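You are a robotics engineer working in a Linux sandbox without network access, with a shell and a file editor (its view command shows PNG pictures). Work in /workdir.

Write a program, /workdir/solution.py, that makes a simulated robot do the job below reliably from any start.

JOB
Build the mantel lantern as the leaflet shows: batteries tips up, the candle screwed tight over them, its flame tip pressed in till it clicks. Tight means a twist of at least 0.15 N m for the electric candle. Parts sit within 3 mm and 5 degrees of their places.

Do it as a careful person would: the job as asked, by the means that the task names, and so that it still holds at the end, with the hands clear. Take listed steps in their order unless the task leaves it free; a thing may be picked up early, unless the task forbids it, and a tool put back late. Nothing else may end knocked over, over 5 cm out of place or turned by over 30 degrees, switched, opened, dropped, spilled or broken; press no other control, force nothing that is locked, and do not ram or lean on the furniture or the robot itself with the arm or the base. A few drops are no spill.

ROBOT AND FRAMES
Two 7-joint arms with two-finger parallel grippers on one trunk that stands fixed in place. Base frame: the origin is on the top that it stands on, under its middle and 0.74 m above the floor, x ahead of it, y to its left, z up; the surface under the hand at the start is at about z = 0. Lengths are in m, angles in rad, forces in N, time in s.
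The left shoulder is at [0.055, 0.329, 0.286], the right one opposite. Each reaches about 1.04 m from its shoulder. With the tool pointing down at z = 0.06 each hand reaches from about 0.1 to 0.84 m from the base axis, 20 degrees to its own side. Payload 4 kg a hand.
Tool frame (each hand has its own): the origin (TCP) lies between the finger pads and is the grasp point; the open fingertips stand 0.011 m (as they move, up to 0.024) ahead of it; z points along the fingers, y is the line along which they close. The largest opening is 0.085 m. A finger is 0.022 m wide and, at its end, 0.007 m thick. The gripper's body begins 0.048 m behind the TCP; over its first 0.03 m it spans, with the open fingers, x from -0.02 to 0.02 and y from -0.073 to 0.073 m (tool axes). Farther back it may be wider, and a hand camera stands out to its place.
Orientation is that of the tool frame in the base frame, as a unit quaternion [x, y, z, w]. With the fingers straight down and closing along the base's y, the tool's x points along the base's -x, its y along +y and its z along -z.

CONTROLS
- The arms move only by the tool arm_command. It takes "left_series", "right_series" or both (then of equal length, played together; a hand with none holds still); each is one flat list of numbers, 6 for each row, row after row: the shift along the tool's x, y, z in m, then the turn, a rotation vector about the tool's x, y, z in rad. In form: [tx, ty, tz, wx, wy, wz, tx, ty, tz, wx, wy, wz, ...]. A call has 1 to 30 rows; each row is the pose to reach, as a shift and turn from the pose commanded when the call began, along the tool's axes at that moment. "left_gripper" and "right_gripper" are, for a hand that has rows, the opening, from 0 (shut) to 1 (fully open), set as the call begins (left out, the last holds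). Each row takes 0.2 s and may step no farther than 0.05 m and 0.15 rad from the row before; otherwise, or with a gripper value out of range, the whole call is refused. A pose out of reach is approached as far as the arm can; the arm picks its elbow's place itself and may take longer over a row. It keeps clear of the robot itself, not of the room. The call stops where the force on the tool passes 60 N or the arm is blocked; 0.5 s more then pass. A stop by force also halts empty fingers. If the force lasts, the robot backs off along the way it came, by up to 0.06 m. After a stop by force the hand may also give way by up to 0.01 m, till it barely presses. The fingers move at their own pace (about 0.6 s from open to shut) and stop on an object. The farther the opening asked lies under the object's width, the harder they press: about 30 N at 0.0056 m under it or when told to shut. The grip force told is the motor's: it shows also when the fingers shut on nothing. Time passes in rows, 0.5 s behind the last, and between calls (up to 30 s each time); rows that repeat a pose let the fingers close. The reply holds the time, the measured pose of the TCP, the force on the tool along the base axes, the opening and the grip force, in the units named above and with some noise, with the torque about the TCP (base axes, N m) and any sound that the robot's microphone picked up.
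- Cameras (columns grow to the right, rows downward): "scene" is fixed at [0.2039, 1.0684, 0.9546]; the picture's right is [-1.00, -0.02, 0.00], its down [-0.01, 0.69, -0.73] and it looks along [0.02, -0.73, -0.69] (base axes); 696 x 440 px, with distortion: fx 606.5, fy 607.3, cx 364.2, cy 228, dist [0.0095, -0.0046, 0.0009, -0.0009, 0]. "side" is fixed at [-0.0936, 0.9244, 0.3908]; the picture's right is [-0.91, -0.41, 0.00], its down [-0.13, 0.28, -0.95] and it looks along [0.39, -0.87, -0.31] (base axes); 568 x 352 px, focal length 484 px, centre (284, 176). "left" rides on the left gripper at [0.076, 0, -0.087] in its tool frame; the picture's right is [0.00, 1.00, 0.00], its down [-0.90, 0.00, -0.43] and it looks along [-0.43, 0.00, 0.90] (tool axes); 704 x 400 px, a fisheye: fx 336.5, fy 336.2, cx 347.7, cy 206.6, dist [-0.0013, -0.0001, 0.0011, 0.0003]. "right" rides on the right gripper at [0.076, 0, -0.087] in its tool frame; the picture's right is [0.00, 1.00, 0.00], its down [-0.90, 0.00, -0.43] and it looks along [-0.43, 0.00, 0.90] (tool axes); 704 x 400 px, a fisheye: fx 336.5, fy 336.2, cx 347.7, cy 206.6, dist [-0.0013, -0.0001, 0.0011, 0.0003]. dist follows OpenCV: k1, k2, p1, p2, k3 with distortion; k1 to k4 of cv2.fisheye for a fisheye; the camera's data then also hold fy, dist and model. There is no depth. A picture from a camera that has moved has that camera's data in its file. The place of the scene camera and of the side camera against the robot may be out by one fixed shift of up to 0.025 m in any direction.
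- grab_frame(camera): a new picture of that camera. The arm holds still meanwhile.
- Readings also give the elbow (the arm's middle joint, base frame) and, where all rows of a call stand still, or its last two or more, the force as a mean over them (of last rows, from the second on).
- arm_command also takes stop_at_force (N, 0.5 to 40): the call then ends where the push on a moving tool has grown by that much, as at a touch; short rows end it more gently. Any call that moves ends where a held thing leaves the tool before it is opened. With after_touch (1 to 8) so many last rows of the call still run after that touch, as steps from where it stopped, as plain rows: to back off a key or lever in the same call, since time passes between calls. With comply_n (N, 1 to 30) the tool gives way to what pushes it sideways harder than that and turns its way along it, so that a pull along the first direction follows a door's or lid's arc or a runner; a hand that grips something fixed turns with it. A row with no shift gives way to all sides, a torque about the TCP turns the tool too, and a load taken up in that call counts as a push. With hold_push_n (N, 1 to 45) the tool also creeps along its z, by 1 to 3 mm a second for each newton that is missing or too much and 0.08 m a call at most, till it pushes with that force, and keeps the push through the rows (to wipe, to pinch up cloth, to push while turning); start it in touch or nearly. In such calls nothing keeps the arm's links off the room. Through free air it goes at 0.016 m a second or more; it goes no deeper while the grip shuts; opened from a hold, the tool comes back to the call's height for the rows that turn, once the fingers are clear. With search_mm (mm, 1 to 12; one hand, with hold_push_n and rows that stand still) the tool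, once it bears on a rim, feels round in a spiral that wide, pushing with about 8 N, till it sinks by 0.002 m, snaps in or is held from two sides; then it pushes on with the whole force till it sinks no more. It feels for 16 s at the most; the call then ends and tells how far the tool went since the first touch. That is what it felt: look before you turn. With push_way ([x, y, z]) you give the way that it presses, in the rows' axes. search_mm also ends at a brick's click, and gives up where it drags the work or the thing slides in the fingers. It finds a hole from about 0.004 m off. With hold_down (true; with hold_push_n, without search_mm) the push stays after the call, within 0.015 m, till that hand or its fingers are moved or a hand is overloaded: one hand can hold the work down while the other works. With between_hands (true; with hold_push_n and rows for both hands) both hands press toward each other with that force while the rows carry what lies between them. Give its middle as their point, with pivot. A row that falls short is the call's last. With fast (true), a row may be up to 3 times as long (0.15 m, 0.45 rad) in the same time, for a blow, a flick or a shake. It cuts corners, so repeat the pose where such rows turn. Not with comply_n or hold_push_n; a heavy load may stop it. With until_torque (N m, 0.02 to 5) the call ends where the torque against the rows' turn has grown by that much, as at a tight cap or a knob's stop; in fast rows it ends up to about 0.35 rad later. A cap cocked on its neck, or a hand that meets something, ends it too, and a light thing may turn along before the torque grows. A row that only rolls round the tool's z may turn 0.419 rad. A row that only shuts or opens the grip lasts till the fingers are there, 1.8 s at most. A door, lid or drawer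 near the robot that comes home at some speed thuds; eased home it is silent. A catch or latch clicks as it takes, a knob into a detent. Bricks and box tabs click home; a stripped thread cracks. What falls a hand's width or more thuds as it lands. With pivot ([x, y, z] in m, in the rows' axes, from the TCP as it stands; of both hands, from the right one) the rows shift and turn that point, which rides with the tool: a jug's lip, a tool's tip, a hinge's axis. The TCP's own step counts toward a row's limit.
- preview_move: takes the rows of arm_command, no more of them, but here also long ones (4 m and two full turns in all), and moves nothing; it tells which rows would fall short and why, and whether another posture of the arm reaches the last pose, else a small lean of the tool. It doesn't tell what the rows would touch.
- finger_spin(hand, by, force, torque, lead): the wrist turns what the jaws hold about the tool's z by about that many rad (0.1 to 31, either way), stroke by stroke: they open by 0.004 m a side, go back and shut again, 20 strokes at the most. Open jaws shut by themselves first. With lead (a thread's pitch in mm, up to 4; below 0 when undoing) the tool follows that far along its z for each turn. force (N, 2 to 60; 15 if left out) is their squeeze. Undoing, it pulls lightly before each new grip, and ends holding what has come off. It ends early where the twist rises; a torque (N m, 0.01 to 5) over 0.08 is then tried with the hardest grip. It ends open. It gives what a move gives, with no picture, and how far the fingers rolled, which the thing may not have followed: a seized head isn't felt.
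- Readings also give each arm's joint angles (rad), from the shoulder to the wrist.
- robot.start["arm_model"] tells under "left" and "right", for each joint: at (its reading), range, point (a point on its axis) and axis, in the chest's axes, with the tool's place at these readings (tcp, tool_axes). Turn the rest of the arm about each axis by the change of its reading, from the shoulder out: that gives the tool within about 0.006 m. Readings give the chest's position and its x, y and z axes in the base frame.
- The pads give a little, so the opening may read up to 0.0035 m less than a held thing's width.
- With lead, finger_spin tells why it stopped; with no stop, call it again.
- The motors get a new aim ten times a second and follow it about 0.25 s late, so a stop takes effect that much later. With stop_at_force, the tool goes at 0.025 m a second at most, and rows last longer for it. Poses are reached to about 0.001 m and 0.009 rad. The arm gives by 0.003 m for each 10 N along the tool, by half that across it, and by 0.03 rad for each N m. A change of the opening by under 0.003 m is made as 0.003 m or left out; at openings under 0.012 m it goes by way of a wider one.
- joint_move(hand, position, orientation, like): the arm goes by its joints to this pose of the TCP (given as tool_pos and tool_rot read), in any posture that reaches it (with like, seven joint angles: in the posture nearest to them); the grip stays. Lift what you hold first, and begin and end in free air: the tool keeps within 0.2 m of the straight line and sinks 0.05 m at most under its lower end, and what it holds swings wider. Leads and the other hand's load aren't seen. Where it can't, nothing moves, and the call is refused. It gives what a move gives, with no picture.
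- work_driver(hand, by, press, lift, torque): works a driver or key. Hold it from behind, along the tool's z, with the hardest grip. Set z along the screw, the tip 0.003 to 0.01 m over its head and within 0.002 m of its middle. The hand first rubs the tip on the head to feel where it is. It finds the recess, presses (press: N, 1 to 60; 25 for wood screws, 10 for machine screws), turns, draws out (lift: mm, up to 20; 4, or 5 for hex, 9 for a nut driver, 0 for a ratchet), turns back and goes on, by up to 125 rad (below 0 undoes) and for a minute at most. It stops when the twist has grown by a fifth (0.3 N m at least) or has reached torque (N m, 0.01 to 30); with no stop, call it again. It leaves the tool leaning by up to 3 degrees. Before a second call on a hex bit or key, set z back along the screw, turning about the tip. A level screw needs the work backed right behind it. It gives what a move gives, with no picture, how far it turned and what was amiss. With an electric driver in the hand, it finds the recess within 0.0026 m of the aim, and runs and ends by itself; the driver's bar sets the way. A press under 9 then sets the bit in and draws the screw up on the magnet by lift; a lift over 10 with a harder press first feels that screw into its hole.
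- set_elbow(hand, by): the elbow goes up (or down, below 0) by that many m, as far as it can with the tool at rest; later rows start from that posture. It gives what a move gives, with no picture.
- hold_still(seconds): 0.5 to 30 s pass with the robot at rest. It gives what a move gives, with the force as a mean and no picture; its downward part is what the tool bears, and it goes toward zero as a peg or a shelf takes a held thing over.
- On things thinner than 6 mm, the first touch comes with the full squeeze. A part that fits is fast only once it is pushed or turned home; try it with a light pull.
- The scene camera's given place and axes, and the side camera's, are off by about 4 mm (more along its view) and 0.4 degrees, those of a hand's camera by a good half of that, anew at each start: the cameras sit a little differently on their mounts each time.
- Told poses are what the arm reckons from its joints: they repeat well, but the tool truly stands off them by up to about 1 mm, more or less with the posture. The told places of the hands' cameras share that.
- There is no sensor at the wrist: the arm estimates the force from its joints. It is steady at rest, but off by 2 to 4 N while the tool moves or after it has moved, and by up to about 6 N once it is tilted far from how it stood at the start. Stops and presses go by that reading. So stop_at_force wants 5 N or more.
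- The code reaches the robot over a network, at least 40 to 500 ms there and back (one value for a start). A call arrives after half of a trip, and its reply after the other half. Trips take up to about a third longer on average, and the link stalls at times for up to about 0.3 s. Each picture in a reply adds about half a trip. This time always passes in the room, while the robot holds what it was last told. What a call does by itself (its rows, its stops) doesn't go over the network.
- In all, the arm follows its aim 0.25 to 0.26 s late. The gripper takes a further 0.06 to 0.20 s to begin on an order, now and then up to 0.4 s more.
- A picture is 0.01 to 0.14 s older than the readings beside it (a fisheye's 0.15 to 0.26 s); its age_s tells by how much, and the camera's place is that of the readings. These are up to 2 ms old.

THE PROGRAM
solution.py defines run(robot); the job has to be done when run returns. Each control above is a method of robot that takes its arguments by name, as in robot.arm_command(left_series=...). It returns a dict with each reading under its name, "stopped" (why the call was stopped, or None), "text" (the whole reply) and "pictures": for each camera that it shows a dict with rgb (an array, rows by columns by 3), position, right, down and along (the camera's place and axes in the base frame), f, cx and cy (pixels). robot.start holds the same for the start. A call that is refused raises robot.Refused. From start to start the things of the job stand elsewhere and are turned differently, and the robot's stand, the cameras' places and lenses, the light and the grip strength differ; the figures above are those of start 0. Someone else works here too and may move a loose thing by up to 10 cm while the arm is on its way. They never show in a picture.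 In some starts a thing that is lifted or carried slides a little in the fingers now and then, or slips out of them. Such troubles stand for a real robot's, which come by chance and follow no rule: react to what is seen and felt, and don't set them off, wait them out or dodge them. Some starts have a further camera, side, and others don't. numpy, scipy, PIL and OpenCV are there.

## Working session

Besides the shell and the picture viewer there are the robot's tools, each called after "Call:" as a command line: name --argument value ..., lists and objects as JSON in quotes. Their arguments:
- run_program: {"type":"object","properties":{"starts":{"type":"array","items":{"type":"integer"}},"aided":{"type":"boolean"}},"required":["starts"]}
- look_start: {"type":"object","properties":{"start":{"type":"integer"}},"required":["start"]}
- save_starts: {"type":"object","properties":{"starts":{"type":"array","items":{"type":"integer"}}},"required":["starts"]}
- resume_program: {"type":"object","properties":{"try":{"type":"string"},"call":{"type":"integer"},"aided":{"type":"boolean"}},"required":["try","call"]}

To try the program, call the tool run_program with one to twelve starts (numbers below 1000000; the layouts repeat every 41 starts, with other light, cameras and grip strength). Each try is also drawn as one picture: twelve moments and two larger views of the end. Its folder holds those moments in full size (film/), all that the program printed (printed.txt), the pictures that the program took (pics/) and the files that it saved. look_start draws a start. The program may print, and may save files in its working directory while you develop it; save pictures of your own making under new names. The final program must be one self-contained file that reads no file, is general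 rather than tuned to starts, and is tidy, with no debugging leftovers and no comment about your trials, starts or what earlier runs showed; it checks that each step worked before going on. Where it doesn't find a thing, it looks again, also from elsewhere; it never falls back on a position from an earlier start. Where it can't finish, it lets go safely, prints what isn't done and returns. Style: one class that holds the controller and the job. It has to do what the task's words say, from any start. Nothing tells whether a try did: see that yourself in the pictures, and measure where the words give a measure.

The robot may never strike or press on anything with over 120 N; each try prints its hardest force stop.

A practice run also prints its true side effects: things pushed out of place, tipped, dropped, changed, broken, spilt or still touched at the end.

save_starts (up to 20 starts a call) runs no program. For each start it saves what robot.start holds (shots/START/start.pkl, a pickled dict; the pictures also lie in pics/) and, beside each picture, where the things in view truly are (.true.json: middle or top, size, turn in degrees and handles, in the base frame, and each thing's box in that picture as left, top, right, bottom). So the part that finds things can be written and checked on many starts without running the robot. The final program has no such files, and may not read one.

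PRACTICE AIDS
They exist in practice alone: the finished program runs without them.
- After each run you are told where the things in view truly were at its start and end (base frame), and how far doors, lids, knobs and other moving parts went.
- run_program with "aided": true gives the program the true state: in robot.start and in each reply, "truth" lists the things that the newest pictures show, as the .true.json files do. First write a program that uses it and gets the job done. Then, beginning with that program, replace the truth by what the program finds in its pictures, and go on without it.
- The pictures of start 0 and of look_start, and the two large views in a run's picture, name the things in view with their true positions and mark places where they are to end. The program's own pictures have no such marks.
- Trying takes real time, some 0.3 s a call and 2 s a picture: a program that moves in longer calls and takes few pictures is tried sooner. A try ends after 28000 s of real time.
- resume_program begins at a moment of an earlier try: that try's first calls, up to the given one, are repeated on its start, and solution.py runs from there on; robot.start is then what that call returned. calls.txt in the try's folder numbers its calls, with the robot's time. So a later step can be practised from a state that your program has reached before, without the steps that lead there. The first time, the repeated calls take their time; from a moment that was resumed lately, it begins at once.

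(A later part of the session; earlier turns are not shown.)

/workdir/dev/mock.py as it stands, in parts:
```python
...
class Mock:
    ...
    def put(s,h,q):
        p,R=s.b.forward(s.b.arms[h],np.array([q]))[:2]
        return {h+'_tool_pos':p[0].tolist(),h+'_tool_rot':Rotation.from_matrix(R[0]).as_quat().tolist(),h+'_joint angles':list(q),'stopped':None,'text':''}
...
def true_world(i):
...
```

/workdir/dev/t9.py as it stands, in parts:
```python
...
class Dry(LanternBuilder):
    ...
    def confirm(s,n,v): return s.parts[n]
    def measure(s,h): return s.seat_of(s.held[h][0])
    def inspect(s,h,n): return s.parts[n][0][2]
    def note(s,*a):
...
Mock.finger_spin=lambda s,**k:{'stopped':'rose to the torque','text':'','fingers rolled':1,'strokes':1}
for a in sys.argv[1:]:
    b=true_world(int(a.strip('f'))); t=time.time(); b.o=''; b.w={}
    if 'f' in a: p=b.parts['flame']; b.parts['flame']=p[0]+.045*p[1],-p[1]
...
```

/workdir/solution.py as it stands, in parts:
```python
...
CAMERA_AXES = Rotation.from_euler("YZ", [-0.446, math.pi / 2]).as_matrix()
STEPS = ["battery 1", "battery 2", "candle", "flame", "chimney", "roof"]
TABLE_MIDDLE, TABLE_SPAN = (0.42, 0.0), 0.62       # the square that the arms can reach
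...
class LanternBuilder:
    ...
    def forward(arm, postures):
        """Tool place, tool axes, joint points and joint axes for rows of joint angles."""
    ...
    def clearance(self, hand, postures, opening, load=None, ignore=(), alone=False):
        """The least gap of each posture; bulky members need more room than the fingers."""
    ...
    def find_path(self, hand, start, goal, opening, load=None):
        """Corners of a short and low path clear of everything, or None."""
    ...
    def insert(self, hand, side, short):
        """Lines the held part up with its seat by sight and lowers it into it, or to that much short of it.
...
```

```bash
cd /workdir && nproc && python3 - <<'EOF'
s=open('dev/t9.py').read()
s=s.replace("def measure(s,h):","def measure(s,h,t=False):").replace("def inspect(s,h,n):","def inspect(s,h,n,l=0):")
open('dev/t9.py','w').write(s)
EOF
(seq 0 29 | OMP_NUM_THREADS=1 timeout 570 xargs -P $(nproc) -n 1 python3 dev/t9.py 2>&1 | sort -n | cut -c1-220)
```

```text
2
                       ~~~~~~~~~~~~^^^^^^^^^^^^^^^^^^^^^^^^^^^^^^^^^^^^^^^^^^^^^^
                       ~~~~~~~~~~~~^^^^^^^^^^^^^^^^^^^^^^^^^^^^^^^^^^^^^^^^^^^^^^
                       ~~~~~~~~~~~~^^^^^^^^^^^^^^^^^^^^^^^^^^^^^^^^^^^^^^^^^^^^^^
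                       ~~~~~~~~~~~~^^^^^^^^^^^^^^^^^^^^^^^^^^^^^^^^^^^^^^^^^^^^^^
                       ~~~~~~~~~~~~^^^^^^^^^^^^^^^^^^^^^^^^^^^^^^^^^^^^^^^^^^^^^^
                       ~~~~~~~~~~~~^^^^^^^^^^^^^^^^^^^^^^^^^^^^^^^^^^^^^^^^^^^^^^
                       ~~~~~~~~~~~~^^^^^^^^^^^^^^^^^^^^^^^^^^^^^^^^^^^^^^^^^^^^^^
                       ~~~~~~~~~~~~^^^^^^^^^^^^^^^^^^^^^^^^^^^^^^^^^^^^^^^^^^^^^^
                       ~~~~~~~~~~~~^^^^^^^^^^^^^^^^^^^^^^^^^^^^^^^^^^^^^^^^^^^^^^
                       ~~~~~~~~~~~~^^^^^^^^^^^^^^^^^^^^^^^^^^^^^^^^^^^^^^^^^^^^^^
                       ~~~~~~~~~~~~^^^^^^^^^^^^^^^^^^^^^^^^^^^^^^^^^^^^^^^^^^^^^^
                       ~~~~~~~~~~~~^^^^^^^^^^^^^^^^^^^^^^^^^^^^^^^^^^^^^^^^^^^^^^
                       ~~~~~~~~~~~~^^^^^^^^^^^^^^^^^^^^^^^^^^^^^^^^^^^^^^^^^^^^^^
                       ~~~~~~~~~~~~^^^^^^^^^^^^^^^^^^^^^^^^^^^^^^^^^^^^^^^^^^^^^^
                       ~~~~~~~~~~~~^^^^^^^^^^^^^^^^^^^^^^^^^^^^^^^^^^^^^^^^^^^^^^
                       ~~~~~~~~~~~~^^^^^^^^^^^^^^^^^^^^^^^^^^^^^^^^^^^^^^^^^^^^^^
                       ~~~~~~~~~~~~^^^^^^^^^^^^^^^^^^^^^^^^^^^^^^^^^^^^^^^^^^^^^^
                       ~~~~~~~~~~~~^^^^^^^^^^^^^^^^^^^^^^^^^^^^^^^^^^^^^^^^^^^^^^
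                       ~~~~~~~~~~~~^^^^^^^^^^^^^^^^^^^^^^^^^^^^^^^^^^^^^^^^^^^^^^
                       ~~~~~~~~~~~~^^^^^^^^^^^^^^^^^^^^^^^^^^^^^^^^^^^^^^^^^^^^^^
                       ~~~~~~~~~~~~^^^^^^^^^^^^^^^^^^^^^^^^^^^^^^^^^^^^^^^^^^^^^^
                       ~~~~~~~~~~~~^^^^^^^^^^^^^^^^^^^^^^^^^^^^^^^^^^^^^^^^^^^^^^
                       ~~~~~~~~~~~~^^^^^^^^^^^^^^^^^^^^^^^^^^^^^^^^^^^^^^^^^^^^^^
                       ~~~~~~~~~~~~^^^^^^^^^^^^^^^^^^^^^^^^^^^^^^^^^^^^^^^^^^^^^^
                       ~~~~~~~~~~~~^^^^^^^^^^^^^^^^^^^^^^^^^^^^^^^^^^^^^^^^^^^^^^
                       ~~~~~~~~~~~~^^^^^^^^^^^^^^^^^^^^^^^^^^^^^^^^^^^^^^^^^^^^^^
                       ~~~~~~~~~~~~^^^^^^^^^^^^^^^^^^^^^^^^^^^^^^^^^^^^^^^^^^^^^^
                       ~~~~~~~~~~~~^^^^^^^^^^^^^^^^^^^^^^^^^^^^^^^^^^^^^^^^^^^^^^
                       ~~~~~~~~~~~~^^^^^^^^^^^^^^^^^^^^^^^^^^^^^^^^^^^^^^^^^^^^^^
                       ~~~~~~~~~~~~^^^^^^^^^^^^^^^^^^^^^^^^^^^^^^^^^^^^^^^^^^^^^^
                   ~~~~~~~~~^^^^^^^^^^^^^^^^^^^^^^^^^^
                   ~~~~~~~~~^^^^^^^^^^^^^^^^^^^^^^^^^^
                   ~~~~~~~~~^^^^^^^^^^^^^^^^^^^^^^^^^^
                   ~~~~~~~~~^^^^^^^^^^^^^^^^^^^^^^^^^^
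                   ~~~~~~~~~^^^^^^^^^^^^^^^^^^^^^^^^^^
                   ~~~~~~~~~^^^^^^^^^^^^^^^^^^^^^^^^^^
                   ~~~~~~~~~^^^^^^^^^^^^^^^^^^^^^^^^^^
                   ~~~~~~~~~^^^^^^^^^^^^^^^^^^^^^^^^^^
                   ~~~~~~~~~^^^^^^^^^^^^^^^^^^^^^^^^^^
                   ~~~~~~~~~^^^^^^^^^^^^^^^^^^^^^^^^^^
                   ~~~~~~~~~^^^^^^^^^^^^^^^^^^^^^^^^^^
                   ~~~~~~~~~^^^^^^^^^^^^^^^^^^^^^^^^^^
                   ~~~~~~~~~^^^^^^^^^^^^^^^^^^^^^^^^^^
                   ~~~~~~~~~^^^^^^^^^^^^^^^^^^^^^^^^^^
                   ~~~~~~~~~^^^^^^^^^^^^^^^^^^^^^^^^^^
                   ~~~~~~~~~^^^^^^^^^^^^^^^^^^^^^^^^^^
                   ~~~~~~~~~^^^^^^^^^^^^^^^^^^^^^^^^^^
                   ~~~~~~~~~^^^^^^^^^^^^^^^^^^^^^^^^^^
                   ~~~~~~~~~^^^^^^^^^^^^^^^^^^^^^^^^^^
                   ~~~~~~~~~^^^^^^^^^^^^^^^^^^^^^^^^^^
                   ~~~~~~~~~^^^^^^^^^^^^^^^^^^^^^^^^^^
                   ~~~~~~~~~^^^^^^^^^^^^^^^^^^^^^^^^^^
                   ~~~~~~~~~^^^^^^^^^^^^^^^^^^^^^^^^^^
                   ~~~~~~~~~^^^^^^^^^^^^^^^^^^^^^^^^^^
                   ~~~~~~~~~^^^^^^^^^^^^^^^^^^^^^^^^^^
                   ~~~~~~~~~^^^^^^^^^^^^^^^^^^^^^^^^^^
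                   ~~~~~~~~~^^^^^^^^^^^^^^^^^^^^^^^^^^
                   ~~~~~~~~~^^^^^^^^^^^^^^^^^^^^^^^^^^
                   ~~~~~~~~~^^^^^^^^^^^^^^^^^^^^^^^^^^
                   ~~~~~~~~~^^^^^^^^^^^^^^^^^^^^^^^^^^
                  ~~~~~~~~~~~^^^^^^
                  ~~~~~~~~~~~^^^^^^
                  ~~~~~~~~~~~^^^^^^
                  ~~~~~~~~~~~^^^^^^
                  ~~~~~~~~~~~^^^^^^
                  ~~~~~~~~~~~^^^^^^
                  ~~~~~~~~~~~^^^^^^
                  ~~~~~~~~~~~^^^^^^
                  ~~~~~~~~~~~^^^^^^
                  ~~~~~~~~~~~^^^^^^
                  ~~~~~~~~~~~^^^^^^
                  ~~~~~~~~~~~^^^^^^
                  ~~~~~~~~~~~^^^^^^
                  ~~~~~~~~~~~^^^^^^
                  ~~~~~~~~~~~^^^^^^
                  ~~~~~~~~~~~^^^^^^
                  ~~~~~~~~~~~^^^^^^
                  ~~~~~~~~~~~^^^^^^
                  ~~~~~~~~~~~^^^^^^
                  ~~~~~~~~~~~^^^^^^
                  ~~~~~~~~~~~^^^^^^
                  ~~~~~~~~~~~^^^^^^
                  ~~~~~~~~~~~^^^^^^
                  ~~~~~~~~~~~^^^^^^
                  ~~~~~~~~~~~^^^^^^
                  ~~~~~~~~~~~^^^^^^
                  ~~~~~~~~~~~^^^^^^
                  ~~~~~~~~~~~^^^^^^
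                  ~~~~~~~~~~~^^^^^^
                  ~~~~~~~~~~~^^^^^^
           ~~~~^^^^^^^
           ~~~~^^^^^^^
           ~~~~^^^^^^^
           ~~~~^^^^^^^
           ~~~~^^^^^^^
           ~~~~^^^^^^^
           ~~~~^^^^^^^
           ~~~~^^^^^^^
           ~~~~^^^^^^^
           ~~~~^^^^^^^
           ~~~~^^^^^^^
           ~~~~^^^^^^^
           ~~~~^^^^^^^
           ~~~~^^^^^^^
           ~~~~^^^^^^^
           ~~~~^^^^^^^
           ~~~~^^^^^^^
           ~~~~^^^^^^^
           ~~~~^^^^^^^
           ~~~~^^^^^^^
           ~~~~^^^^^^^
           ~~~~^^^^^^^
           ~~~~^^^^^^^
           ~~~~^^^^^^^
           ~~~~^^^^^^^
           ~~~~^^^^^^^
           ~~~~^^^^^^^
           ~~~~^^^^^^^
           ~~~~^^^^^^^
           ~~~~^^^^^^^
           ~~~~~~~~^^^^^^^^^^^^^^^^^^^^^^^^^^^^^^^^^^^^^^^^^^^^^^^^^^^^^^^^^^^^^^^^^^^^^^^^^^^^^^^^^^^^
           ~~~~~~~~^^^^^^^^^^^^^^^^^^^^^^^^^^^^^^^^^^^^^^^^^^^^^^^^^^^^^^^^^^^^^^^^^^^^^^^^^^^^^^^^^^^^
           ~~~~~~~~^^^^^^^^^^^^^^^^^^^^^^^^^^^^^^^^^^^^^^^^^^^^^^^^^^^^^^^^^^^^^^^^^^^^^^^^^^^^^^^^^^^^
           ~~~~~~~~^^^^^^^^^^^^^^^^^^^^^^^^^^^^^^^^^^^^^^^^^^^^^^^^^^^^^^^^^^^^^^^^^^^^^^^^^^^^^^^^^^^^
           ~~~~~~~~^^^^^^^^^^^^^^^^^^^^^^^^^^^^^^^^^^^^^^^^^^^^^^^^^^^^^^^^^^^^^^^^^^^^^^^^^^^^^^^^^^^^
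           ~~~~~~~~^^^^^^^^^^^^^^^^^^^^^^^^^^^^^^^^^^^^^^^^^^^^^^^^^^^^^^^^^^^^^^^^^^^^^^^^^^^^^^^^^^^^
           ~~~~~~~~^^^^^^^^^^^^^^^^^^^^^^^^^^^^^^^^^^^^^^^^^^^^^^^^^^^^^^^^^^^^^^^^^^^^^^^^^^^^^^^^^^^^
           ~~~~~~~~^^^^^^^^^^^^^^^^^^^^^^^^^^^^^^^^^^^^^^^^^^^^^^^^^^^^^^^^^^^^^^^^^^^^^^^^^^^^^^^^^^^^
           ~~~~~~~~^^^^^^^^^^^^^^^^^^^^^^^^^^^^^^^^^^^^^^^^^^^^^^^^^^^^^^^^^^^^^^^^^^^^^^^^^^^^^^^^^^^^
           ~~~~~~~~^^^^^^^^^^^^^^^^^^^^^^^^^^^^^^^^^^^^^^^^^^^^^^^^^^^^^^^^^^^^^^^^^^^^^^^^^^^^^^^^^^^^
           ~~~~~~~~^^^^^^^^^^^^^^^^^^^^^^^^^^^^^^^^^^^^^^^^^^^^^^^^^^^^^^^^^^^^^^^^^^^^^^^^^^^^^^^^^^^^
           ~~~~~~~~^^^^^^^^^^^^^^^^^^^^^^^^^^^^^^^^^^^^^^^^^^^^^^^^^^^^^^^^^^^^^^^^^^^^^^^^^^^^^^^^^^^^
           ~~~~~~~~^^^^^^^^^^^^^^^^^^^^^^^^^^^^^^^^^^^^^^^^^^^^^^^^^^^^^^^^^^^^^^^^^^^^^^^^^^^^^^^^^^^^
           ~~~~~~~~^^^^^^^^^^^^^^^^^^^^^^^^^^^^^^^^^^^^^^^^^^^^^^^^^^^^^^^^^^^^^^^^^^^^^^^^^^^^^^^^^^^^
           ~~~~~~~~^^^^^^^^^^^^^^^^^^^^^^^^^^^^^^^^^^^^^^^^^^^^^^^^^^^^^^^^^^^^^^^^^^^^^^^^^^^^^^^^^^^^
           ~~~~~~~~^^^^^^^^^^^^^^^^^^^^^^^^^^^^^^^^^^^^^^^^^^^^^^^^^^^^^^^^^^^^^^^^^^^^^^^^^^^^^^^^^^^^
           ~~~~~~~~^^^^^^^^^^^^^^^^^^^^^^^^^^^^^^^^^^^^^^^^^^^^^^^^^^^^^^^^^^^^^^^^^^^^^^^^^^^^^^^^^^^^
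           ~~~~~~~~^^^^^^^^^^^^^^^^^^^^^^^^^^^^^^^^^^^^^^^^^^^^^^^^^^^^^^^^^^^^^^^^^^^^^^^^^^^^^^^^^^^^
           ~~~~~~~~^^^^^^^^^^^^^^^^^^^^^^^^^^^^^^^^^^^^^^^^^^^^^^^^^^^^^^^^^^^^^^^^^^^^^^^^^^^^^^^^^^^^
           ~~~~~~~~^^^^^^^^^^^^^^^^^^^^^^^^^^^^^^^^^^^^^^^^^^^^^^^^^^^^^^^^^^^^^^^^^^^^^^^^^^^^^^^^^^^^
           ~~~~~~~~^^^^^^^^^^^^^^^^^^^^^^^^^^^^^^^^^^^^^^^^^^^^^^^^^^^^^^^^^^^^^^^^^^^^^^^^^^^^^^^^^^^^
           ~~~~~~~~^^^^^^^^^^^^^^^^^^^^^^^^^^^^^^^^^^^^^^^^^^^^^^^^^^^^^^^^^^^^^^^^^^^^^^^^^^^^^^^^^^^^
           ~~~~~~~~^^^^^^^^^^^^^^^^^^^^^^^^^^^^^^^^^^^^^^^^^^^^^^^^^^^^^^^^^^^^^^^^^^^^^^^^^^^^^^^^^^^^
           ~~~~~~~~^^^^^^^^^^^^^^^^^^^^^^^^^^^^^^^^^^^^^^^^^^^^^^^^^^^^^^^^^^^^^^^^^^^^^^^^^^^^^^^^^^^^
           ~~~~~~~~^^^^^^^^^^^^^^^^^^^^^^^^^^^^^^^^^^^^^^^^^^^^^^^^^^^^^^^^^^^^^^^^^^^^^^^^^^^^^^^^^^^^
           ~~~~~~~~^^^^^^^^^^^^^^^^^^^^^^^^^^^^^^^^^^^^^^^^^^^^^^^^^^^^^^^^^^^^^^^^^^^^^^^^^^^^^^^^^^^^
           ~~~~~~~~^^^^^^^^^^^^^^^^^^^^^^^^^^^^^^^^^^^^^^^^^^^^^^^^^^^^^^^^^^^^^^^^^^^^^^^^^^^^^^^^^^^^
           ~~~~~~~~^^^^^^^^^^^^^^^^^^^^^^^^^^^^^^^^^^^^^^^^^^^^^^^^^^^^^^^^^^^^^^^^^^^^^^^^^^^^^^^^^^^^
           ~~~~~~~~^^^^^^^^^^^^^^^^^^^^^^^^^^^^^^^^^^^^^^^^^^^^^^^^^^^^^^^^^^^^^^^^^^^^^^^^^^^^^^^^^^^^
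           ~~~~~~~~^^^^^^^^^^^^^^^^^^^^^^^^^^^^^^^^^^^^^^^^^^^^^^^^^^^^^^^^^^^^^^^^^^^^^^^^^^^^^^^^^^^^
         ~~~~~~~~~^^^
         ~~~~~~~~~^^^
         ~~~~~~~~~^^^
         ~~~~~~~~~^^^
         ~~~~~~~~~^^^
         ~~~~~~~~~^^^
         ~~~~~~~~~^^^
         ~~~~~~~~~^^^
         ~~~~~~~~~^^^
         ~~~~~~~~~^^^
         ~~~~~~~~~^^^
         ~~~~~~~~~^^^
         ~~~~~~~~~^^^
         ~~~~~~~~~^^^
         ~~~~~~~~~^^^
         ~~~~~~~~~^^^
         ~~~~~~~~~^^^
         ~~~~~~~~~^^^
         ~~~~~~~~~^^^
         ~~~~~~~~~^^^
         ~~~~~~~~~^^^
         ~~~~~~~~~^^^
         ~~~~~~~~~^^^
         ~~~~~~~~~^^^
         ~~~~~~~~~^^^
         ~~~~~~~~~^^^
         ~~~~~~~~~^^^
         ~~~~~~~~~^^^
         ~~~~~~~~~^^^
         ~~~~~~~~~^^^
    amounts[own] = self.scan(name, pose, views, modes)
    amounts[own] = self.scan(name, pose, views, modes)
    amounts[own] = self.scan(name, pose, views, modes)
    amounts[own] = self.scan(name, pose, views, modes)
    amounts[own] = self.scan(name, pose, views, modes)
    amounts[own] = self.scan(name, pose, views, modes)
    amounts[own] = self.scan(name, pose, views, modes)
    amounts[own] = self.scan(name, pose, views, modes)
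    amounts[own] = self.scan(name, pose, views, modes)
    amounts[own] = self.scan(name, pose, views, modes)
    amounts[own] = self.scan(name, pose, views, modes)
    amounts[own] = self.scan(name, pose, views, modes)
    amounts[own] = self.scan(name, pose, views, modes)
    amounts[own] = self.scan(name, pose, views, modes)
    amounts[own] = self.scan(name, pose, views, modes)
    amounts[own] = self.scan(name, pose, views, modes)
    amounts[own] = self.scan(name, pose, views, modes)
    amounts[own] = self.scan(name, pose, views, modes)
    amounts[own] = self.scan(name, pose, views, modes)
    amounts[own] = self.scan(name, pose, views, modes)
    amounts[own] = self.scan(name, pose, views, modes)
    amounts[own] = self.scan(name, pose, views, modes)
    amounts[own] = self.scan(name, pose, views, modes)
    amounts[own] = self.scan(name, pose, views, modes)
    amounts[own] = self.scan(name, pose, views, modes)
    amounts[own] = self.scan(name, pose, views, modes)
    amounts[own] = self.scan(name, pose, views, modes)
    amounts[own] = self.scan(name, pose, views, modes)
    amounts[own] = self.scan(name, pose, views, modes)
    amounts[own] = self.scan(name, pose, views, modes)
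    eye, spokes = self.camera(view)[0], np.array(across(axis))
    eye, spokes = self.camera(view)[0], np.array(across(axis))
    eye, spokes = self.camera(view)[0], np.array(across(axis))
    eye, spokes = self.camera(view)[0], np.array(across(axis))
    eye, spokes = self.camera(view)[0], np.array(across(axis))
    eye, spokes = self.camera(view)[0], np.array(across(axis))
    eye, spokes = self.camera(view)[0], np.array(across(axis))
    eye, spokes = self.camera(view)[0], np.array(across(axis))
    eye, spokes = self.camera(view)[0], np.array(across(axis))
    eye, spokes = self.camera(view)[0], np.array(across(axis))
    eye, spokes = self.camera(view)[0], np.array(across(axis))
    eye, spokes = self.camera(view)[0], np.array(across(axis))
    eye, spokes = self.camera(view)[0], np.array(across(axis))
    eye, spokes = self.camera(view)[0], np.array(across(axis))
    eye, spokes = self.camera(view)[0], np.array(across(axis))
    eye, spokes = self.camera(view)[0], np.array(across(axis))
    eye, spokes = self.camera(view)[0], np.array(across(axis))
    eye, spokes = self.camera(view)[0], np.array(across(axis))
    eye, spokes = self.camera(view)[0], np.array(across(axis))
    eye, spokes = self.camera(view)[0], np.array(across(axis))
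    eye, spokes = self.camera(view)[0], np.array(across(axis))
    eye, spokes = self.camera(view)[0], np.array(across(axis))
    eye, spokes = self.camera(view)[0], np.array(across(axis))
    eye, spokes = self.camera(view)[0], np.array(across(axis))
    eye, spokes = self.camera(view)[0], np.array(across(axis))
    eye, spokes = self.camera(view)[0], np.array(across(axis))
    eye, spokes = self.camera(view)[0], np.array(across(axis))
    eye, spokes = self.camera(view)[0], np.array(across(axis))
    eye, spokes = self.camera(view)[0], np.array(across(axis))
    eye, spokes = self.camera(view)[0], np.array(across(axis))
    points, tangents = self.contour(view, name, *self.displaced(name, pose, now))
    points, tangents = self.contour(view, name, *self.displaced(name, pose, now))
    points, tangents = self.contour(view, name, *self.displaced(name, pose, now))
    points, tangents = self.contour(view, name, *self.displaced(name, pose, now))
    points, tangents = self.contour(view, name, *self.displaced(name, pose, now))
    points, tangents = self.contour(view, name, *self.displaced(name, pose, now))
    points, tangents = self.contour(view, name, *self.displaced(name, pose, now))
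    points, tangents = self.contour(view, name, *self.displaced(name, pose, now))
    points, tangents = self.contour(view, name, *self.displaced(name, pose, now))
    points, tangents = self.contour(view, name, *self.displaced(name, pose, now))
    points, tangents = self.contour(view, name, *self.displaced(name, pose, now))
    points, tangents = self.contour(view, name, *self.displaced(name, pose, now))
    points, tangents = self.contour(view, name, *self.displaced(name, pose, now))
    points, tangents = self.contour(view, name, *self.displaced(name, pose, now))
    points, tangents = self.contour(view, name, *self.displaced(name, pose, now))
    points, tangents = self.contour(view, name, *self.displaced(name, pose, now))
    points, tangents = self.contour(view, name, *self.displaced(name, pose, now))
    points, tangents = self.contour(view, name, *self.displaced(name, pose, now))
    points, tangents = self.contour(view, name, *self.displaced(name, pose, now))
    points, tangents = self.contour(view, name, *self.displaced(name, pose, now))
    points, tangents = self.contour(view, name, *self.displaced(name, pose, now))
    points, tangents = self.contour(view, name, *self.displaced(name, pose, now))
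< truncated lines 264-344 >
...(other_than(holder))
    self.calibrate(other_than(holder))
    self.calibrate(other_than(holder))
    self.calibrate(other_than(holder))
    self.calibrate(other_than(holder))
    self.calibrate(other_than(holder))
    self.calibrate(other_than(holder))
    self.calibrate(other_than(holder))
    self.calibrate(other_than(holder))
    self.calibrate(other_than(holder))
    self.calibrate(other_than(holder))
    self.calibrate(other_than(holder))
    self.calibrate(other_than(holder))
    self.calibrate(other_than(holder))
    self.calibrate(other_than(holder))
    self.calibrate(other_than(holder))
    self.calibrate(other_than(holder))
    self.calibrate(other_than(holder))
    try: b.install(n); break
    try: b.install(n); break
    try: b.install(n); break
    try: b.install(n); break
    try: b.install(n); break
    try: b.install(n); break
    try: b.install(n); break
    try: b.install(n); break
    try: b.install(n); break
    try: b.install(n); break
    try: b.install(n); break
    try: b.install(n); break
    try: b.install(n); break
    try: b.install(n); break
    try: b.install(n); break
    try: b.install(n); break
    try: b.install(n); break
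    try: b.install(n); break
    try: b.install(n); break
    try: b.install(n); break
    try: b.install(n); break
    try: b.install(n); break
    try: b.install(n); break
    try: b.install(n); break
    try: b.install(n); break
    try: b.install(n); break
    try: b.install(n); break
    try: b.install(n); break
    try: b.install(n); break
    try: b.install(n); break
    ~~~~~~~~~~~~~~^^^^^^^^^^^^^^^^^^^^
    ~~~~~~~~~~~~~~^^^^^^^^^^^^^^^^^^^^
    ~~~~~~~~~~~~~~^^^^^^^^^^^^^^^^^^^^
    ~~~~~~~~~~~~~~^^^^^^^^^^^^^^^^^^^^
    ~~~~~~~~~~~~~~^^^^^^^^^^^^^^^^^^^^
    ~~~~~~~~~~~~~~^^^^^^^^^^^^^^^^^^^^
    ~~~~~~~~~~~~~~^^^^^^^^^^^^^^^^^^^^
    ~~~~~~~~~~~~~~^^^^^^^^^^^^^^^^^^^^
    ~~~~~~~~~~~~~~^^^^^^^^^^^^^^^^^^^^
    ~~~~~~~~~~~~~~^^^^^^^^^^^^^^^^^^^^
    ~~~~~~~~~~~~~~^^^^^^^^^^^^^^^^^^^^
    ~~~~~~~~~~~~~~^^^^^^^^^^^^^^^^^^^^
    ~~~~~~~~~~~~~~^^^^^^^^^^^^^^^^^^^^
    ~~~~~~~~~~~~~~^^^^^^^^^^^^^^^^^^^^
    ~~~~~~~~~~~~~~^^^^^^^^^^^^^^^^^^^^
    ~~~~~~~~~~~~~~^^^^^^^^^^^^^^^^^^^^
    ~~~~~~~~~~~~~~^^^^^^^^^^^^^^^^^^^^
    ~~~~~~~~~~~~~~^^^^^^^^^^^^^^^^^^^^
    ~~~~~~~~~~~~~~^^^^^^^^^^^^^^^^^^^^
    ~~~~~~~~~~~~~~^^^^^^^^^^^^^^^^^^^^
    ~~~~~~~~~~~~~~^^^^^^^^^^^^^^^^^^^^
    ~~~~~~~~~~~~~~^^^^^^^^^^^^^^^^^^^^
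    ~~~~~~~~~~~~~~^^^^^^^^^^^^^^^^^^^^
    ~~~~~~~~~~~~~~^^^^^^^^^^^^^^^^^^^^
    ~~~~~~~~~~~~~~^^^^^^^^^^^^^^^^^^^^
    ~~~~~~~~~~~~~~^^^^^^^^^^^^^^^^^^^^
    ~~~~~~~~~~~~~~^^^^^^^^^^^^^^^^^^^^
    ~~~~~~~~~~~~~~^^^^^^^^^^^^^^^^^^^^
    ~~~~~~~~~~~~~~^^^^^^^^^^^^^^^^^^^^
    ~~~~~~~~~~~~~~^^^^^^^^^^^^^^^^^^^^
  File "/workdir/dev/t9.py", line 28, in <module>
  File "/workdir/dev/t9.py", line 28, in <module>
  File "/workdir/dev/t9.py", line 28, in <module>
  File "/workdir/dev/t9.py", line 28, in <module>
  File "/workdir/dev/t9.py", line 28, in <module>
  File "/workdir/dev/t9.py", line 28, in <module>
  File "/workdir/dev/t9.py", line 28, in <module>
  File "/workdir/dev/t9.py", line 28, in <module>
  File "/workdir/dev/t9.py", line 28, in <module>
  File "/workdir/dev/t9.py", line 28, in <module>
  File "/workdir/dev/t9.py", line 28, in <module>
  File "/workdir/dev/t9.py", line 28, in <module>
  File "/workdir/dev/t9.py", line 28, in <module>
  File "/workdir/dev/t9.py", line 28, in <module>
  File "/workdir/dev/t9.py", line 28, in <module>
  File "/workdir/dev/t9.py", line 28, in <module>
  File "/workdir/dev/t9.py", line 28, in <module>
  File "/workdir/dev/t9.py", line 28, in <module>
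  File "/workdir/dev/t9.py", line 28, in <module>
  File "/workdir/dev/t9.py", line 28, in <module>
  File "/workdir/dev/t9.py", line 28, in <module>
  File "/workdir/dev/t9.py", line 28, in <module>
  File "/workdir/dev/t9.py", line 28, in <module>
  File "/workdir/dev/t9.py", line 28, in <module>
  File "/workdir/dev/t9.py", line 28, in <module>
  File "/workdir/dev/t9.py", line 28, in <module>
  File "/workdir/dev/t9.py", line 28, in <module>
  File "/workdir/dev/t9.py", line 28, in <module>
  File "/workdir/dev/t9.py", line 28, in <module>
  File "/workdir/dev/t9.py", line 28, in <module>
  File "/workdir/solution.py", line 1269, in calibrate
  File "/workdir/solution.py", line 1269, in calibrate
  File "/workdir/solution.py", line 1269, in calibrate
  File "/workdir/solution.py", line 1269, in calibrate
  File "/workdir/solution.py", line 1269, in calibrate
  File "/workdir/solution.py", line 1269, in calibrate
  File "/workdir/solution.py", line 1269, in calibrate
  File "/workdir/solution.py", line 1269, in calibrate
  File "/workdir/solution.py", line 1269, in calibrate
  File "/workdir/solution.py", line 1269, in calibrate
  File "/workdir/solution.py", line 1269, in calibrate
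  File "/workdir/solution.py", line 1269, in calibrate
  File "/workdir/solution.py", line 1269, in calibrate
  File "/workdir/solution.py", line 1269, in calibrate
  File "/workdir/solution.py", line 1269, in calibrate
  File "/workdir/solution.py", line 1269, in calibrate
  File "/workdir/solution.py", line 1269, in calibrate
  File "/workdir/solution.py", line 1269, in calibrate
  File "/workdir/solution.py", line 1269, in calibrate
  File "/workdir/solution.py", line 1269, in calibrate
  File "/workdir/solution.py", line 1269, in calibrate
  File "/workdir/solution.py", line 1269, in calibrate
  File "/workdir/solution.py", line 1269, in calibrate
  File "/workdir/solution.py", line 1269, in calibrate
  File "/workdir/solution.py", line 1269, in calibrate
  File "/workdir/solution.py", line 1269, in calibrate
  File "/workdir/solution.py", line 1269, in calibrate
  File "/workdir/solution.py", line 1269, in calibrate
  File "/workdir/solution.py", line 1269, in calibrate
  File "/workdir/solution.py", line 1269, in calibrate
  File "/workdir/solution.py", line 1578, in install
  File "/workdir/solution.py", line 1578, in install
  File "/workdir/solution.py", line 1578, in install
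  File "/workdir/solution.py", line 1578, in install
  File "/workdir/solution.py", line 1578, in install
  File "/workdir/solution.py", line 1578, in install
  File "/workdir/solution.py", line 1578, in install
  File "/workdir/solution.py", line 1578, in install
  File "/workdir/solution.py", line 1578, in install
  File "/workdir/solution.py", line 1578, in install
  File "/workdir/solution.py", line 1578, in install
  File "/workdir/solution.py", line 1578, in install
  File "/workdir/solution.py", line 1578, in install
  File "/workdir/solution.py", line 1578, in install
  File "/workdir/solution.py", line 1578, in install
  File "/workdir/solution.py", line 1578, in install
  File "/workdir/solution.py", line 1578, in install
  File "/workdir/solution.py", line 1578, in install
  File "/workdir/solution.py", line 1578, in install
  File "/workdir/solution.py", line 1578, in install
  File "/workdir/solution.py", line 1578, in install
  File "/workdir/solution.py", line 1578, in install
  File "/workdir/solution.py", line 1578, in install
  File "/workdir/solution.py", line 1578, in install
  File "/workdir/solution.py", line 1578, in install
  File "/workdir/solution.py", line 1578, in install
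  File "/workdir/solution.py", line 1578, in install
  File "/workdir/solution.py", line 1578, in install
  File "/workdir/solution.py", line 1578, in install
  File "/workdir/solution.py", line 1578, in install
  File "/workdir/solution.py", line 483, in camera
  File "/workdir/solution.py", line 483, in camera
  File "/workdir/solution.py", line 483, in camera
  File "/workdir/solution.py", line 483, in camera
  File "/workdir/solution.py", line 483, in camera
  File "/workdir/solution.py", line 483, in camera
  File "/workdir/solution.py", line 483, in camera
  File "/workdir/solution.py", line 483, in camera
  File "/workdir/solution.py", line 483, in camera
  File "/workdir/solution.py", line 483, in camera
  File "/workdir/solution.py", line 483, in camera
  File "/workdir/solution.py", line 483, in camera
  File "/workdir/solution.py", line 483, in camera
  File "/workdir/solution.py", line 483, in camera
  File "/workdir/solution.py", line 483, in camera
  File "/workdir/solution.py", line 483, in camera
  File "/workdir/solution.py", line 483, in camera
  File "/workdir/solution.py", line 483, in camera
  File "/workdir/solution.py", line 483, in camera
  File "/workdir/solution.py", line 483, in camera
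  File "/workdir/solution.py", line 483, in camera
  File "/workdir/solution.py", line 483, in camera
  File "/workdir/solution.py", line 483, in camera
  File "/workdir/solution.py", line 483, in camera
  File "/workdir/solution.py", line 483, in camera
  File "/workdir/solution.py", line 483, in camera
  File "/workdir/solution.py", line 483, in camera
  File "/workdir/solution.py", line 483, in camera
  File "/workdir/solution.py", line 483, in camera
  File "/workdir/solution.py", line 483, in camera
  File "/workdir/solution.py", line 698, in contour
  File "/workdir/solution.py", line 698, in contour
  File "/workdir/solution.py", line 698, in contour
  File "/workdir/solution.py", line 698, in contour
  File "/workdir/solution.py", line 698, in contour
  File "/workdir/solution.py", line 698, in contour
  File "/workdir/solution.py", line 698, in contour
  File "/workdir/solution.py", line 698, in contour
  File "/workdir/solution.py", line 698, in contour
  File "/workdir/solution.py", line 698, in contour
  File "/workdir/solution.py", line 698, in contour
  File "/workdir/solution.py", line 698, in contour
  File "/workdir/solution.py", line 698, in contour
  File "/workdir/solution.py", line 698, in contour
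  File "/workdir/solution.py", line 698, in contour
  File "/workdir/solution.py", line 698, in contour
  File "/workdir/solution.py", line 698, in contour
  File "/workdir/solution.py", line 698, in contour
  File "/workdir/solution.py", line 698, in contour
  File "/workdir/solution.py", line 698, in contour
  File "/workdir/solution.py", line 698, in contour
  File "/workdir/solution.py", line 698, in contour
  File "/workdir/solution.py", line 698, in contour
  File "/workdir/solution.py", line 698, in contour
  File "/workdir/solution.py", line 698, in contour
  File "/workdir/solution.py", line 698, in contour
  File "/workdir/solution.py", line 698, in contour
  File "/workdir/solution.py", line 698, in contour
  File "/workdir/solution.py", line 698, in contour
  File "/workdir/solution.py", line 698, in contour
  File "/workdir/solution.py", line 775, in scan
  File "/workdir/solution.py", line 775, in scan
  File "/workdir/solution.py", line 775, in scan
  File "/workdir/solution.py", line 775, in scan
  File "/workdir/solution.py", line 775, in scan
  File "/workdir/solution.py", line 775, in scan
  File "/workdir/solution.py", line 775, in scan
  File "/workdir/solution.py", line 775, in scan
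  File "/workdir/solution.py", line 775, in scan
  File "/workdir/solution.py", line 775, in scan
  File "/workdir/solution.py", line 775, in scan
  File "/workdir/solution.py", line 775, in scan
  File "/workdir/solution.py", line 775, in scan
  File "/workdir/solution.py", line 775, in scan
  File "/workdir/solution.py", line 775, in scan
  File "/workdir/solution.py", line 775, in scan
  File "/workdir/solution.py", line 775, in scan
  File "/workdir/solution.py", line 775, in scan
  File "/workdir/solution.py", line 775, in scan
  File "/workdir/solution.py", line 775, in scan
  File "/workdir/solution.py", line 775, in scan
  File "/workdir/solution.py", line 775, in scan
  File "/workdir/solution.py", line 775, in scan
  File "/workdir/solution.py", line 775, in scan
  File "/workdir/solution.py", line 775, in scan
  File "/workdir/solution.py", line 775, in scan
  File "/workdir/solution.py", line 775, in scan
  File "/workdir/solution.py", line 775, in scan
  File "/workdir/solution.py", line 775, in scan
  File "/workdir/solution.py", line 775, in scan
  File "/workdir/solution.py", line 795, in fit
  File "/workdir/solution.py", line 795, in fit
  File "/workdir/solution.py", line 795, in fit
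  File "/workdir/solution.py", line 795, in fit
  File "/workdir/solution.py", line 795, in fit
  File "/workdir/solution.py", line 795, in fit
  File "/workdir/solution.py", line 795, in fit
  File "/workdir/solution.py", line 795, in fit
  File "/workdir/solution.py", line 795, in fit
  File "/workdir/solution.py", line 795, in fit
  File "/workdir/solution.py", line 795, in fit
  File "/workdir/solution.py", line 795, in fit
  File "/workdir/solution.py", line 795, in fit
  File "/workdir/solution.py", line 795, in fit
  File "/workdir/solution.py", line 795, in fit
  File "/workdir/solution.py", line 795, in fit
  File "/workdir/solution.py", line 795, in fit
  File "/workdir/solution.py", line 795, in fit
  File "/workdir/solution.py", line 795, in fit
  File "/workdir/solution.py", line 795, in fit
  File "/workdir/solution.py", line 795, in fit
  File "/workdir/solution.py", line 795, in fit
  File "/workdir/solution.py", line 795, in fit
  File "/workdir/solution.py", line 795, in fit
  File "/workdir/solution.py", line 795, in fit
  File "/workdir/solution.py", line 795, in fit
  File "/workdir/solution.py", line 795, in fit
  File "/workdir/solution.py", line 795, in fit
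  File "/workdir/solution.py", line 795, in fit
  File "/workdir/solution.py", line 795, in fit
KeyError: 'eye'
KeyError: 'eye'
KeyError: 'eye'
KeyError: 'eye'
KeyError: 'eye'
KeyError: 'eye'
KeyError: 'eye'
KeyError: 'eye'
KeyError: 'eye'
KeyError: 'eye'
KeyError: 'eye'
KeyError: 'eye'
KeyError: 'eye'
KeyError: 'eye'
KeyError: 'eye'
KeyError: 'eye'
KeyError: 'eye'
KeyError: 'eye'
KeyError: 'eye'
KeyError: 'eye'
KeyError: 'eye'
KeyError: 'eye'
KeyError: 'eye'
KeyError: 'eye'
KeyError: 'eye'
KeyError: 'eye'
KeyError: 'eye'
KeyError: 'eye'
KeyError: 'eye'
KeyError: 'eye'
Traceback (most recent call last):
Traceback (most recent call last):
Traceback (most recent call last):
Traceback (most recent call last):
Traceback (most recent call last):
Traceback (most recent call last):
Traceback (most recent call last):
Traceback (most recent call last):
Traceback (most recent call last):
Traceback (most recent call last):
Traceback (most recent call last):
Traceback (most recent call last):
Traceback (most recent call last):
Traceback (most recent call last):
Traceback (most recent call last):
Traceback (most recent call last):
Traceback (most recent call last):
Traceback (most recent call last):
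Traceback (most recent call last):
Traceback (most recent call last):
Traceback (most recent call last):
Traceback (most recent call last):
Traceback (most recent call last):
Traceback (most recent call last):
Traceback (most recent call last):
Traceback (most recent call last):
Traceback (most recent call last):
Traceback (most recent call last):
Traceback (most recent call last):
Traceback (most recent call last):
```

```bash
cd /workdir && sed -i "s/t=time.time(); b.o=''; b.w={}/t=time.time(); b.o=''; b.w={}; b.bores_known=True/" dev/t9.py && timeout 200 python3 dev/t9.py 12 2>&1 | tail -3 | cut -c1-250
```

```text
12  ba:l0/2.0 w3 ba:r0/2.9 w2 ca:l55/1.7 w2 w3 fl:l86/4.5 w2 w3 ch:r-15/0.9 w3 ro:l0/2.1 w2 t21
```

```bash
cd /workdir && (seq 0 29 | OMP_NUM_THREADS=1 timeout 570 xargs -P 2 -n 1 python3 dev/t9.py 2>/tmp/err.txt | sort -n | cut -c1-200 | head -32); tail -3 /tmp/err.txt
```

```text
0  ba:l45/3.9 w2 ba:r0/2.4 w3 ca:l85/3.7 w2 w4 fl:l74/3.1 w2 w3 ch:l0/0.9 w3 ro:l0/1.6 w3 t20
1  ba:l86/6.3 w2 ba:l30/3.5 w2 ca:l75/1.5 w2 w3 fl:r80/3.2 w2 w2 ch:l0/0.2 w2 ro:r0/1.6 w3 t19
2  ba:r30/3.2 w2 ba:r45/4.2 !!there is no clear path for the right arm!! w2 ca:l55/1.1 w2 w3 fl:l80/3.6 w2 w4 ch:r0/0.3 w3 ro:r30/2.2 w2 t20
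3  ba:r0/1.9 w3 ba:r0/1.9 w3 ca:- ca:- ca:l120/3.4 PUT1.3 ca:l55/0.7 w2 w4 fl:l80/2.8 w2 w2 ch:l-15/0.8 w2 ro:l0/1.2 w3 t28
4  ba:r0/1.9 w3 ba:r15/2.9 w2 ca:l55/0.9 w2 w4 fl:l86/2.9 w2 w3 ch:r0/0.8 w3 ro:r0/1.1 w3 t20
5  ba:l0/2.4 w3 ba:r0/2.1 w2 ca:- ca:- ca:l105/4.4 PUT2.3 ca:r55/0.9 w2 w3 fl:- fl:- fl:r103/4.0 PUT4.7 fl:r80/2.7 w2 w2 ch:r-15/0.7 w2 ro:r0/1.2 w2 t36
6  ba:l0/2.3 w2 ba:l0/2.0 w3 ca:l55/1.0 w2 w3 fl:r86/4.6 w2 w2 ch:l0/1.1 w2 ro:r0/1.5 w2 t21
7  ba:l0/2.5 w3 ba:r0/2.9 !!there is no clear path for the right arm!! ba:r0/3.0 !!there is no clear path for the right arm!! t11
8  ba:r0/1.9 w2 ba:r0/1.9 w2 ca:r55/0.9 w2 w3 fl:- fl:r86/3.0 SHIFT fl:l80/3.9 w2 w2 ch:l0/0.4 w3 ro:r0/1.3 w2 t23
9  ba:r0/2.5 w3 ba:r0/1.9 w2 ca:l55/1.2 w2 w3 fl:- fl:- fl:r110/5.5 PUT4.1 fl:r80/2.6 w2 w3 ch:l0/0.5 w3 ro:r0/1.3 w2 t30
10  ba:r0/2.2 w3 ba:r0/2.5 w2 ca:r55/1.5 w2 w4 fl:l80/3.8 w2 w2 ch:l0/0.5 w2 ro:r0/1.4 w3 t20
11  ba:l0/1.9 w3 ba:l15/2.8 w2 ca:- ca:- ca:l105/3.0 PUT1.2 ca:l55/0.7 w3 w4 fl:l80/2.8 w2 w3 ch:r0/0.5 w3 ro:r0/1.2 w3 t25
12  ba:l0/2.0 w3 ba:r0/2.9 w2 ca:l55/1.7 w2 w3 fl:l86/4.5 w2 w3 ch:r-15/0.9 w3 ro:l0/2.1 w2 t20
13  ba:l0/2.4 w3 ba:l0/2.1 w3 ca:l55/2.8 w2 w3 fl:r74/3.6 w2 w3 ch:r45/2.0 w2 ro:r30/2.2 w2 t22
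14  ba:r0/2.0 w2 ba:l0/2.0 w2 ca:l55/1.3 w2 w3 fl:l86/3.3 w2 w2 ch:r0/0.4 w2 ro:r0/1.1 w2 t22
15  ba:r0/2.0 w2 ba:r0/1.9 w2 ca:r55/0.8 w2 w3 fl:r86/2.7 w2 w2 ch:r-15/0.6 w2 ro:r0/1.3 w2 t21
16  ba:l0/2.1 w2 ba:l0/2.0 w2 ca:l55/0.7 w2 w4 fl:- fl:- fl:r110/4.4 PUT4.2 fl:r80/2.7 w2 w3 ch:l15/0.6 w3 ro:r0/1.2 w2 t30
17  ba:l0/2.8 w2 ba:r0/2.0 w3 ca:l75/1.7 w3 w3 fl:- fl:l80/2.7 SHIFT fl:l86/3.3 w3 w2 ch:r0/0.2 w2 ro:r0/1.1 w2 t27
18  ba:r0/2.1 w3 ba:r0/2.1 w2 ca:l55/0.8 w2 w4 fl:l80/2.9 w2 w3 ch:r0/0.9 w3 ro:r0/1.2 w3 t22
19  ba:r0/2.9 w2 ba:r0/2.3 w3 ca:l45/1.2 w3 w3 fl:l80/3.2 w2 w4 ch:r0/0.4 w3 ro:r0/1.4 w3 t23
20  ba:l0/2.7 w3 ba:l0/2.3 w3 ca:l85/2.9 w2 w4 fl:r80/3.8 w3 w4 ch:r-15/0.9 w3 ro:r30/2.6 w2 t28
21  ba:l0/1.9 w3 ba:l0/2.1 w2 ca:l85/3.9 w2 w4 fl:r80/3.0 w3 w3 ch:l0/0.3 w3 ro:l0/1.2 w3 t20
22  ba:r0/2.7 w3 ba:l0/2.1 w2 ca:l75/2.0 w2 w4 fl:r80/2.9 w2 w3 ch:r45/1.7 w2 ro:l0/1.8 w2 t20
23  ba:l0/2.1 w2 ba:r0/2.5 w2 ca:l55/0.9 w3 w4 fl:l74/3.1 w2 w2 ch:r0/0.2 w2 ro:r0/1.1 w2 t21
24  ba:l0/2.2 w2 ba:l0/2.0 w2 ca:l75/1.8 w2 w4 fl:- fl:- fl:r180/6.5 PUT3.2 fl:r80/2.7 w2 w3 ch:l0/0.2 w3 ro:r0/1.3 w2 t28
25  ba:l0/2.1 w2 ba:l0/1.8 w2 ca:l55/1.0 w2 w4 fl:r80/2.7 w2 w4 ch:r-15/0.6 w3 ro:l0/1.2 w3 t21
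26  ba:l0/1.9 w4 ba:l0/1.9 w2 ca:l55/0.8 w2 w4 fl:- fl:- fl:l110/4.2 PUT4.2 fl:l74/2.7 w2 w2 ch:r0/0.4 w2 ro:r0/1.1 w3 t27
27  ba:r0/2.1 w2 ba:r0/2.0 w2 ca:l55/1.2 w2 w3 fl:r80/2.7 w2 w2 ch:r30/1.1 w2 ro:r0/1.3 w2 t21
28  ba:r30/3.9 w2 ba:l0/4.0 w3 ca:r65/1.8 w3 w4 fl:l80/5.2 w2 w3 ch:r-15/2.0 w2 ro:r-15/2.1 w2 t21
29  ba:l0/2.0 w2 ba:l0/1.9 w2 ca:l85/2.9 w2 w3 fl:l94/4.1 w2 w3 ch:r0/0.3 w3 ro:r0/1.2 w3 t21
```

```bash
cd /workdir && sed -e 's/^for a in sys.argv\[1:\]:/_t=Dry.travel\ndef tr(s,h,g):\n    q=s.joints(h); r=_t(s,h,g)\n    if not r: print("fail",h,q,g,s.clearance(h,np.array([q,g]),s.opening(h),s.held[h]),s.clearance(h,np.array([q,g]),s.opening(h),s.held[h],alone=True),"other",s.joints(other_than(h)),s.pose(other_than(h))[0],s.forward(s.arms[h],g[None])[0])\n    return r\nDry.travel=tr\nfor a in sys.argv[1:]:/' dev/t9.py > dev/t9b.py && python3 dev/t9b.py 7 2 2>&1 | tail -14 | cut -c1-330
```

```text
fail right [ 2.5609  1.2541 -0.6402  2.079   0.5935  1.6691  2.5804] [ 1.3325  0.5339 -0.053   1.8135  0.0379  0.7953  1.7368] [0.0395 0.0453] [0.0395 0.0453] other [ 0.25    0.2     0.      1.6     0.      1.3416 -0.1132] [0.4371 0.2321 0.3174] [[0.146 0.099 0.119]]
fail right [ 2.5609  1.2541 -0.6402  2.079   0.5935  1.6691  2.5804] [ 1.3613  0.5323 -0.0115  1.8147  0.0083  0.7949  1.1361] [0.0395 0.0453] [0.0395 0.0453] other [ 0.25    0.2     0.      1.6     0.      1.3416 -0.1132] [0.4371 0.2321 0.3174] [[0.146 0.099 0.119]]
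7  ba:l0/2.5 w3 ba:r0/2.9 !!there is no clear path for the right arm!! ba:r0/3.0 !!there is no clear path for the right arm!! t11
fail right [-0.1844  0.8049 -0.6251  2.1934  0.291   1.0828  2.6396] [ 0.1865  0.6898  0.1812  1.7726  2.5877 -1.4167 -0.3373] [0.0429 0.0239] [0.0429 0.0239] other [0.5    0.2    0.     1.6    0.     1.3416 0.4754] [0.4015 0.1419 0.3174] [[ 0.3482 -0.1695  0.1487]]
2  ba:r30/3.2 w2 ba:r45/4.2 !!there is no clear path for the right arm!! w2 ca:l55/1.1 w2 w3 fl:l80/3.6 w2 w4 ch:r0/0.3 w3 ro:r30/2.2 w2 t20
```

```bash
cd /workdir && cat > /tmp/p1.py <<'EOF'
import sys; sys.path.insert(0,'dev')
from mock import *
from solution import *
for i,q,g,o,load in ((7,[2.5609,1.2541,-0.6402,2.079,0.5935,1.6691,2.5804],[1.3325,0.5339,-0.053,1.8135,0.0379,0.7953,1.7368],[0.25,0.2,0,1.6,0,1.3416,-0.1132],0),
  (2,[-0.1844,0.8049,-0.6251,2.1934,0.291,1.0828,2.6396],[0.1865,0.6898,0.1812,1.7726,2.5877,-1.4167,-0.3373],[0.5,0.2,0,1.6,0,1.3416,0.4754],0)):
    b=true_world(i); b.state.update(b.robot.put('left',np.array(o))); q,g=np.array(q),np.array(g)
    for n in ('battery 1','battery 2'): b.parts.pop(n)
    P=np.linspace(q,g,9); print(b.forward(b.arms['right'],P)[0].T)
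    print(b.clearance('right',P,.014),b.clearance('right',P,.014,alone=True))
    print([b.find_path('right',q,g,.014) is not None for _ in range(6)], {k:v[1] for k,v in b.room.items() if 'board' in k or 'wall' in k})
EOF
python3 /tmp/p1.py 2>&1 | tail -20 | cut -c1-220
```

```text
[[-0.0022  0.0029 -0.0031 -0.0144 -0.0227 -0.018   0.0084  0.0627  0.146 ]
 [-0.2111 -0.2175 -0.214  -0.1944 -0.1555 -0.0987 -0.0299  0.0403  0.099 ]
 [ 0.1197  0.1068  0.0906  0.0743  0.0615  0.0561  0.0619  0.0821  0.119 ]]
[ 0.0447  0.0216 -0.0443 -0.0974 -0.0779 -0.0743 -0.0652 -0.0268  0.0731] [ 0.0447  0.0216 -0.0443 -0.0974 -0.0779 -0.0743 -0.0652 -0.0268  0.0731]
[False, False, False, False, False, False] {'wall': array([-0.75]), 'board 0': array([-0.73,  0.17]), 'board 1': array([-0.372,  0.17 ]), 'board 3': array([-0.73,  0.17])}
[[ 0.1773  0.3059  0.4359  0.5342  0.5789  0.5657  0.507   0.4264  0.3483]
 [-0.2864 -0.2885 -0.2656 -0.2164 -0.1534 -0.0993 -0.0775 -0.1021 -0.1695]
 [ 0.0879  0.016  -0.0047  0.0133  0.0483  0.0805  0.1018  0.1188  0.1487]]
[ 0.0429 -0.0767 -0.2268 -0.1012 -0.0861 -0.0797 -0.021   0.035   0.0482] [ 0.0429 -0.0767 -0.2268 -0.1012 -0.0861 -0.0797 -0.021   0.035   0.0482]
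[True, True, False, True, True, True] {'wall': array([-0.75]), 'board 0': array([-0.73,  0.17]), 'board 1': array([-0.432,  0.17 ]), 'board 3': array([-0.73,  0.17])}
```

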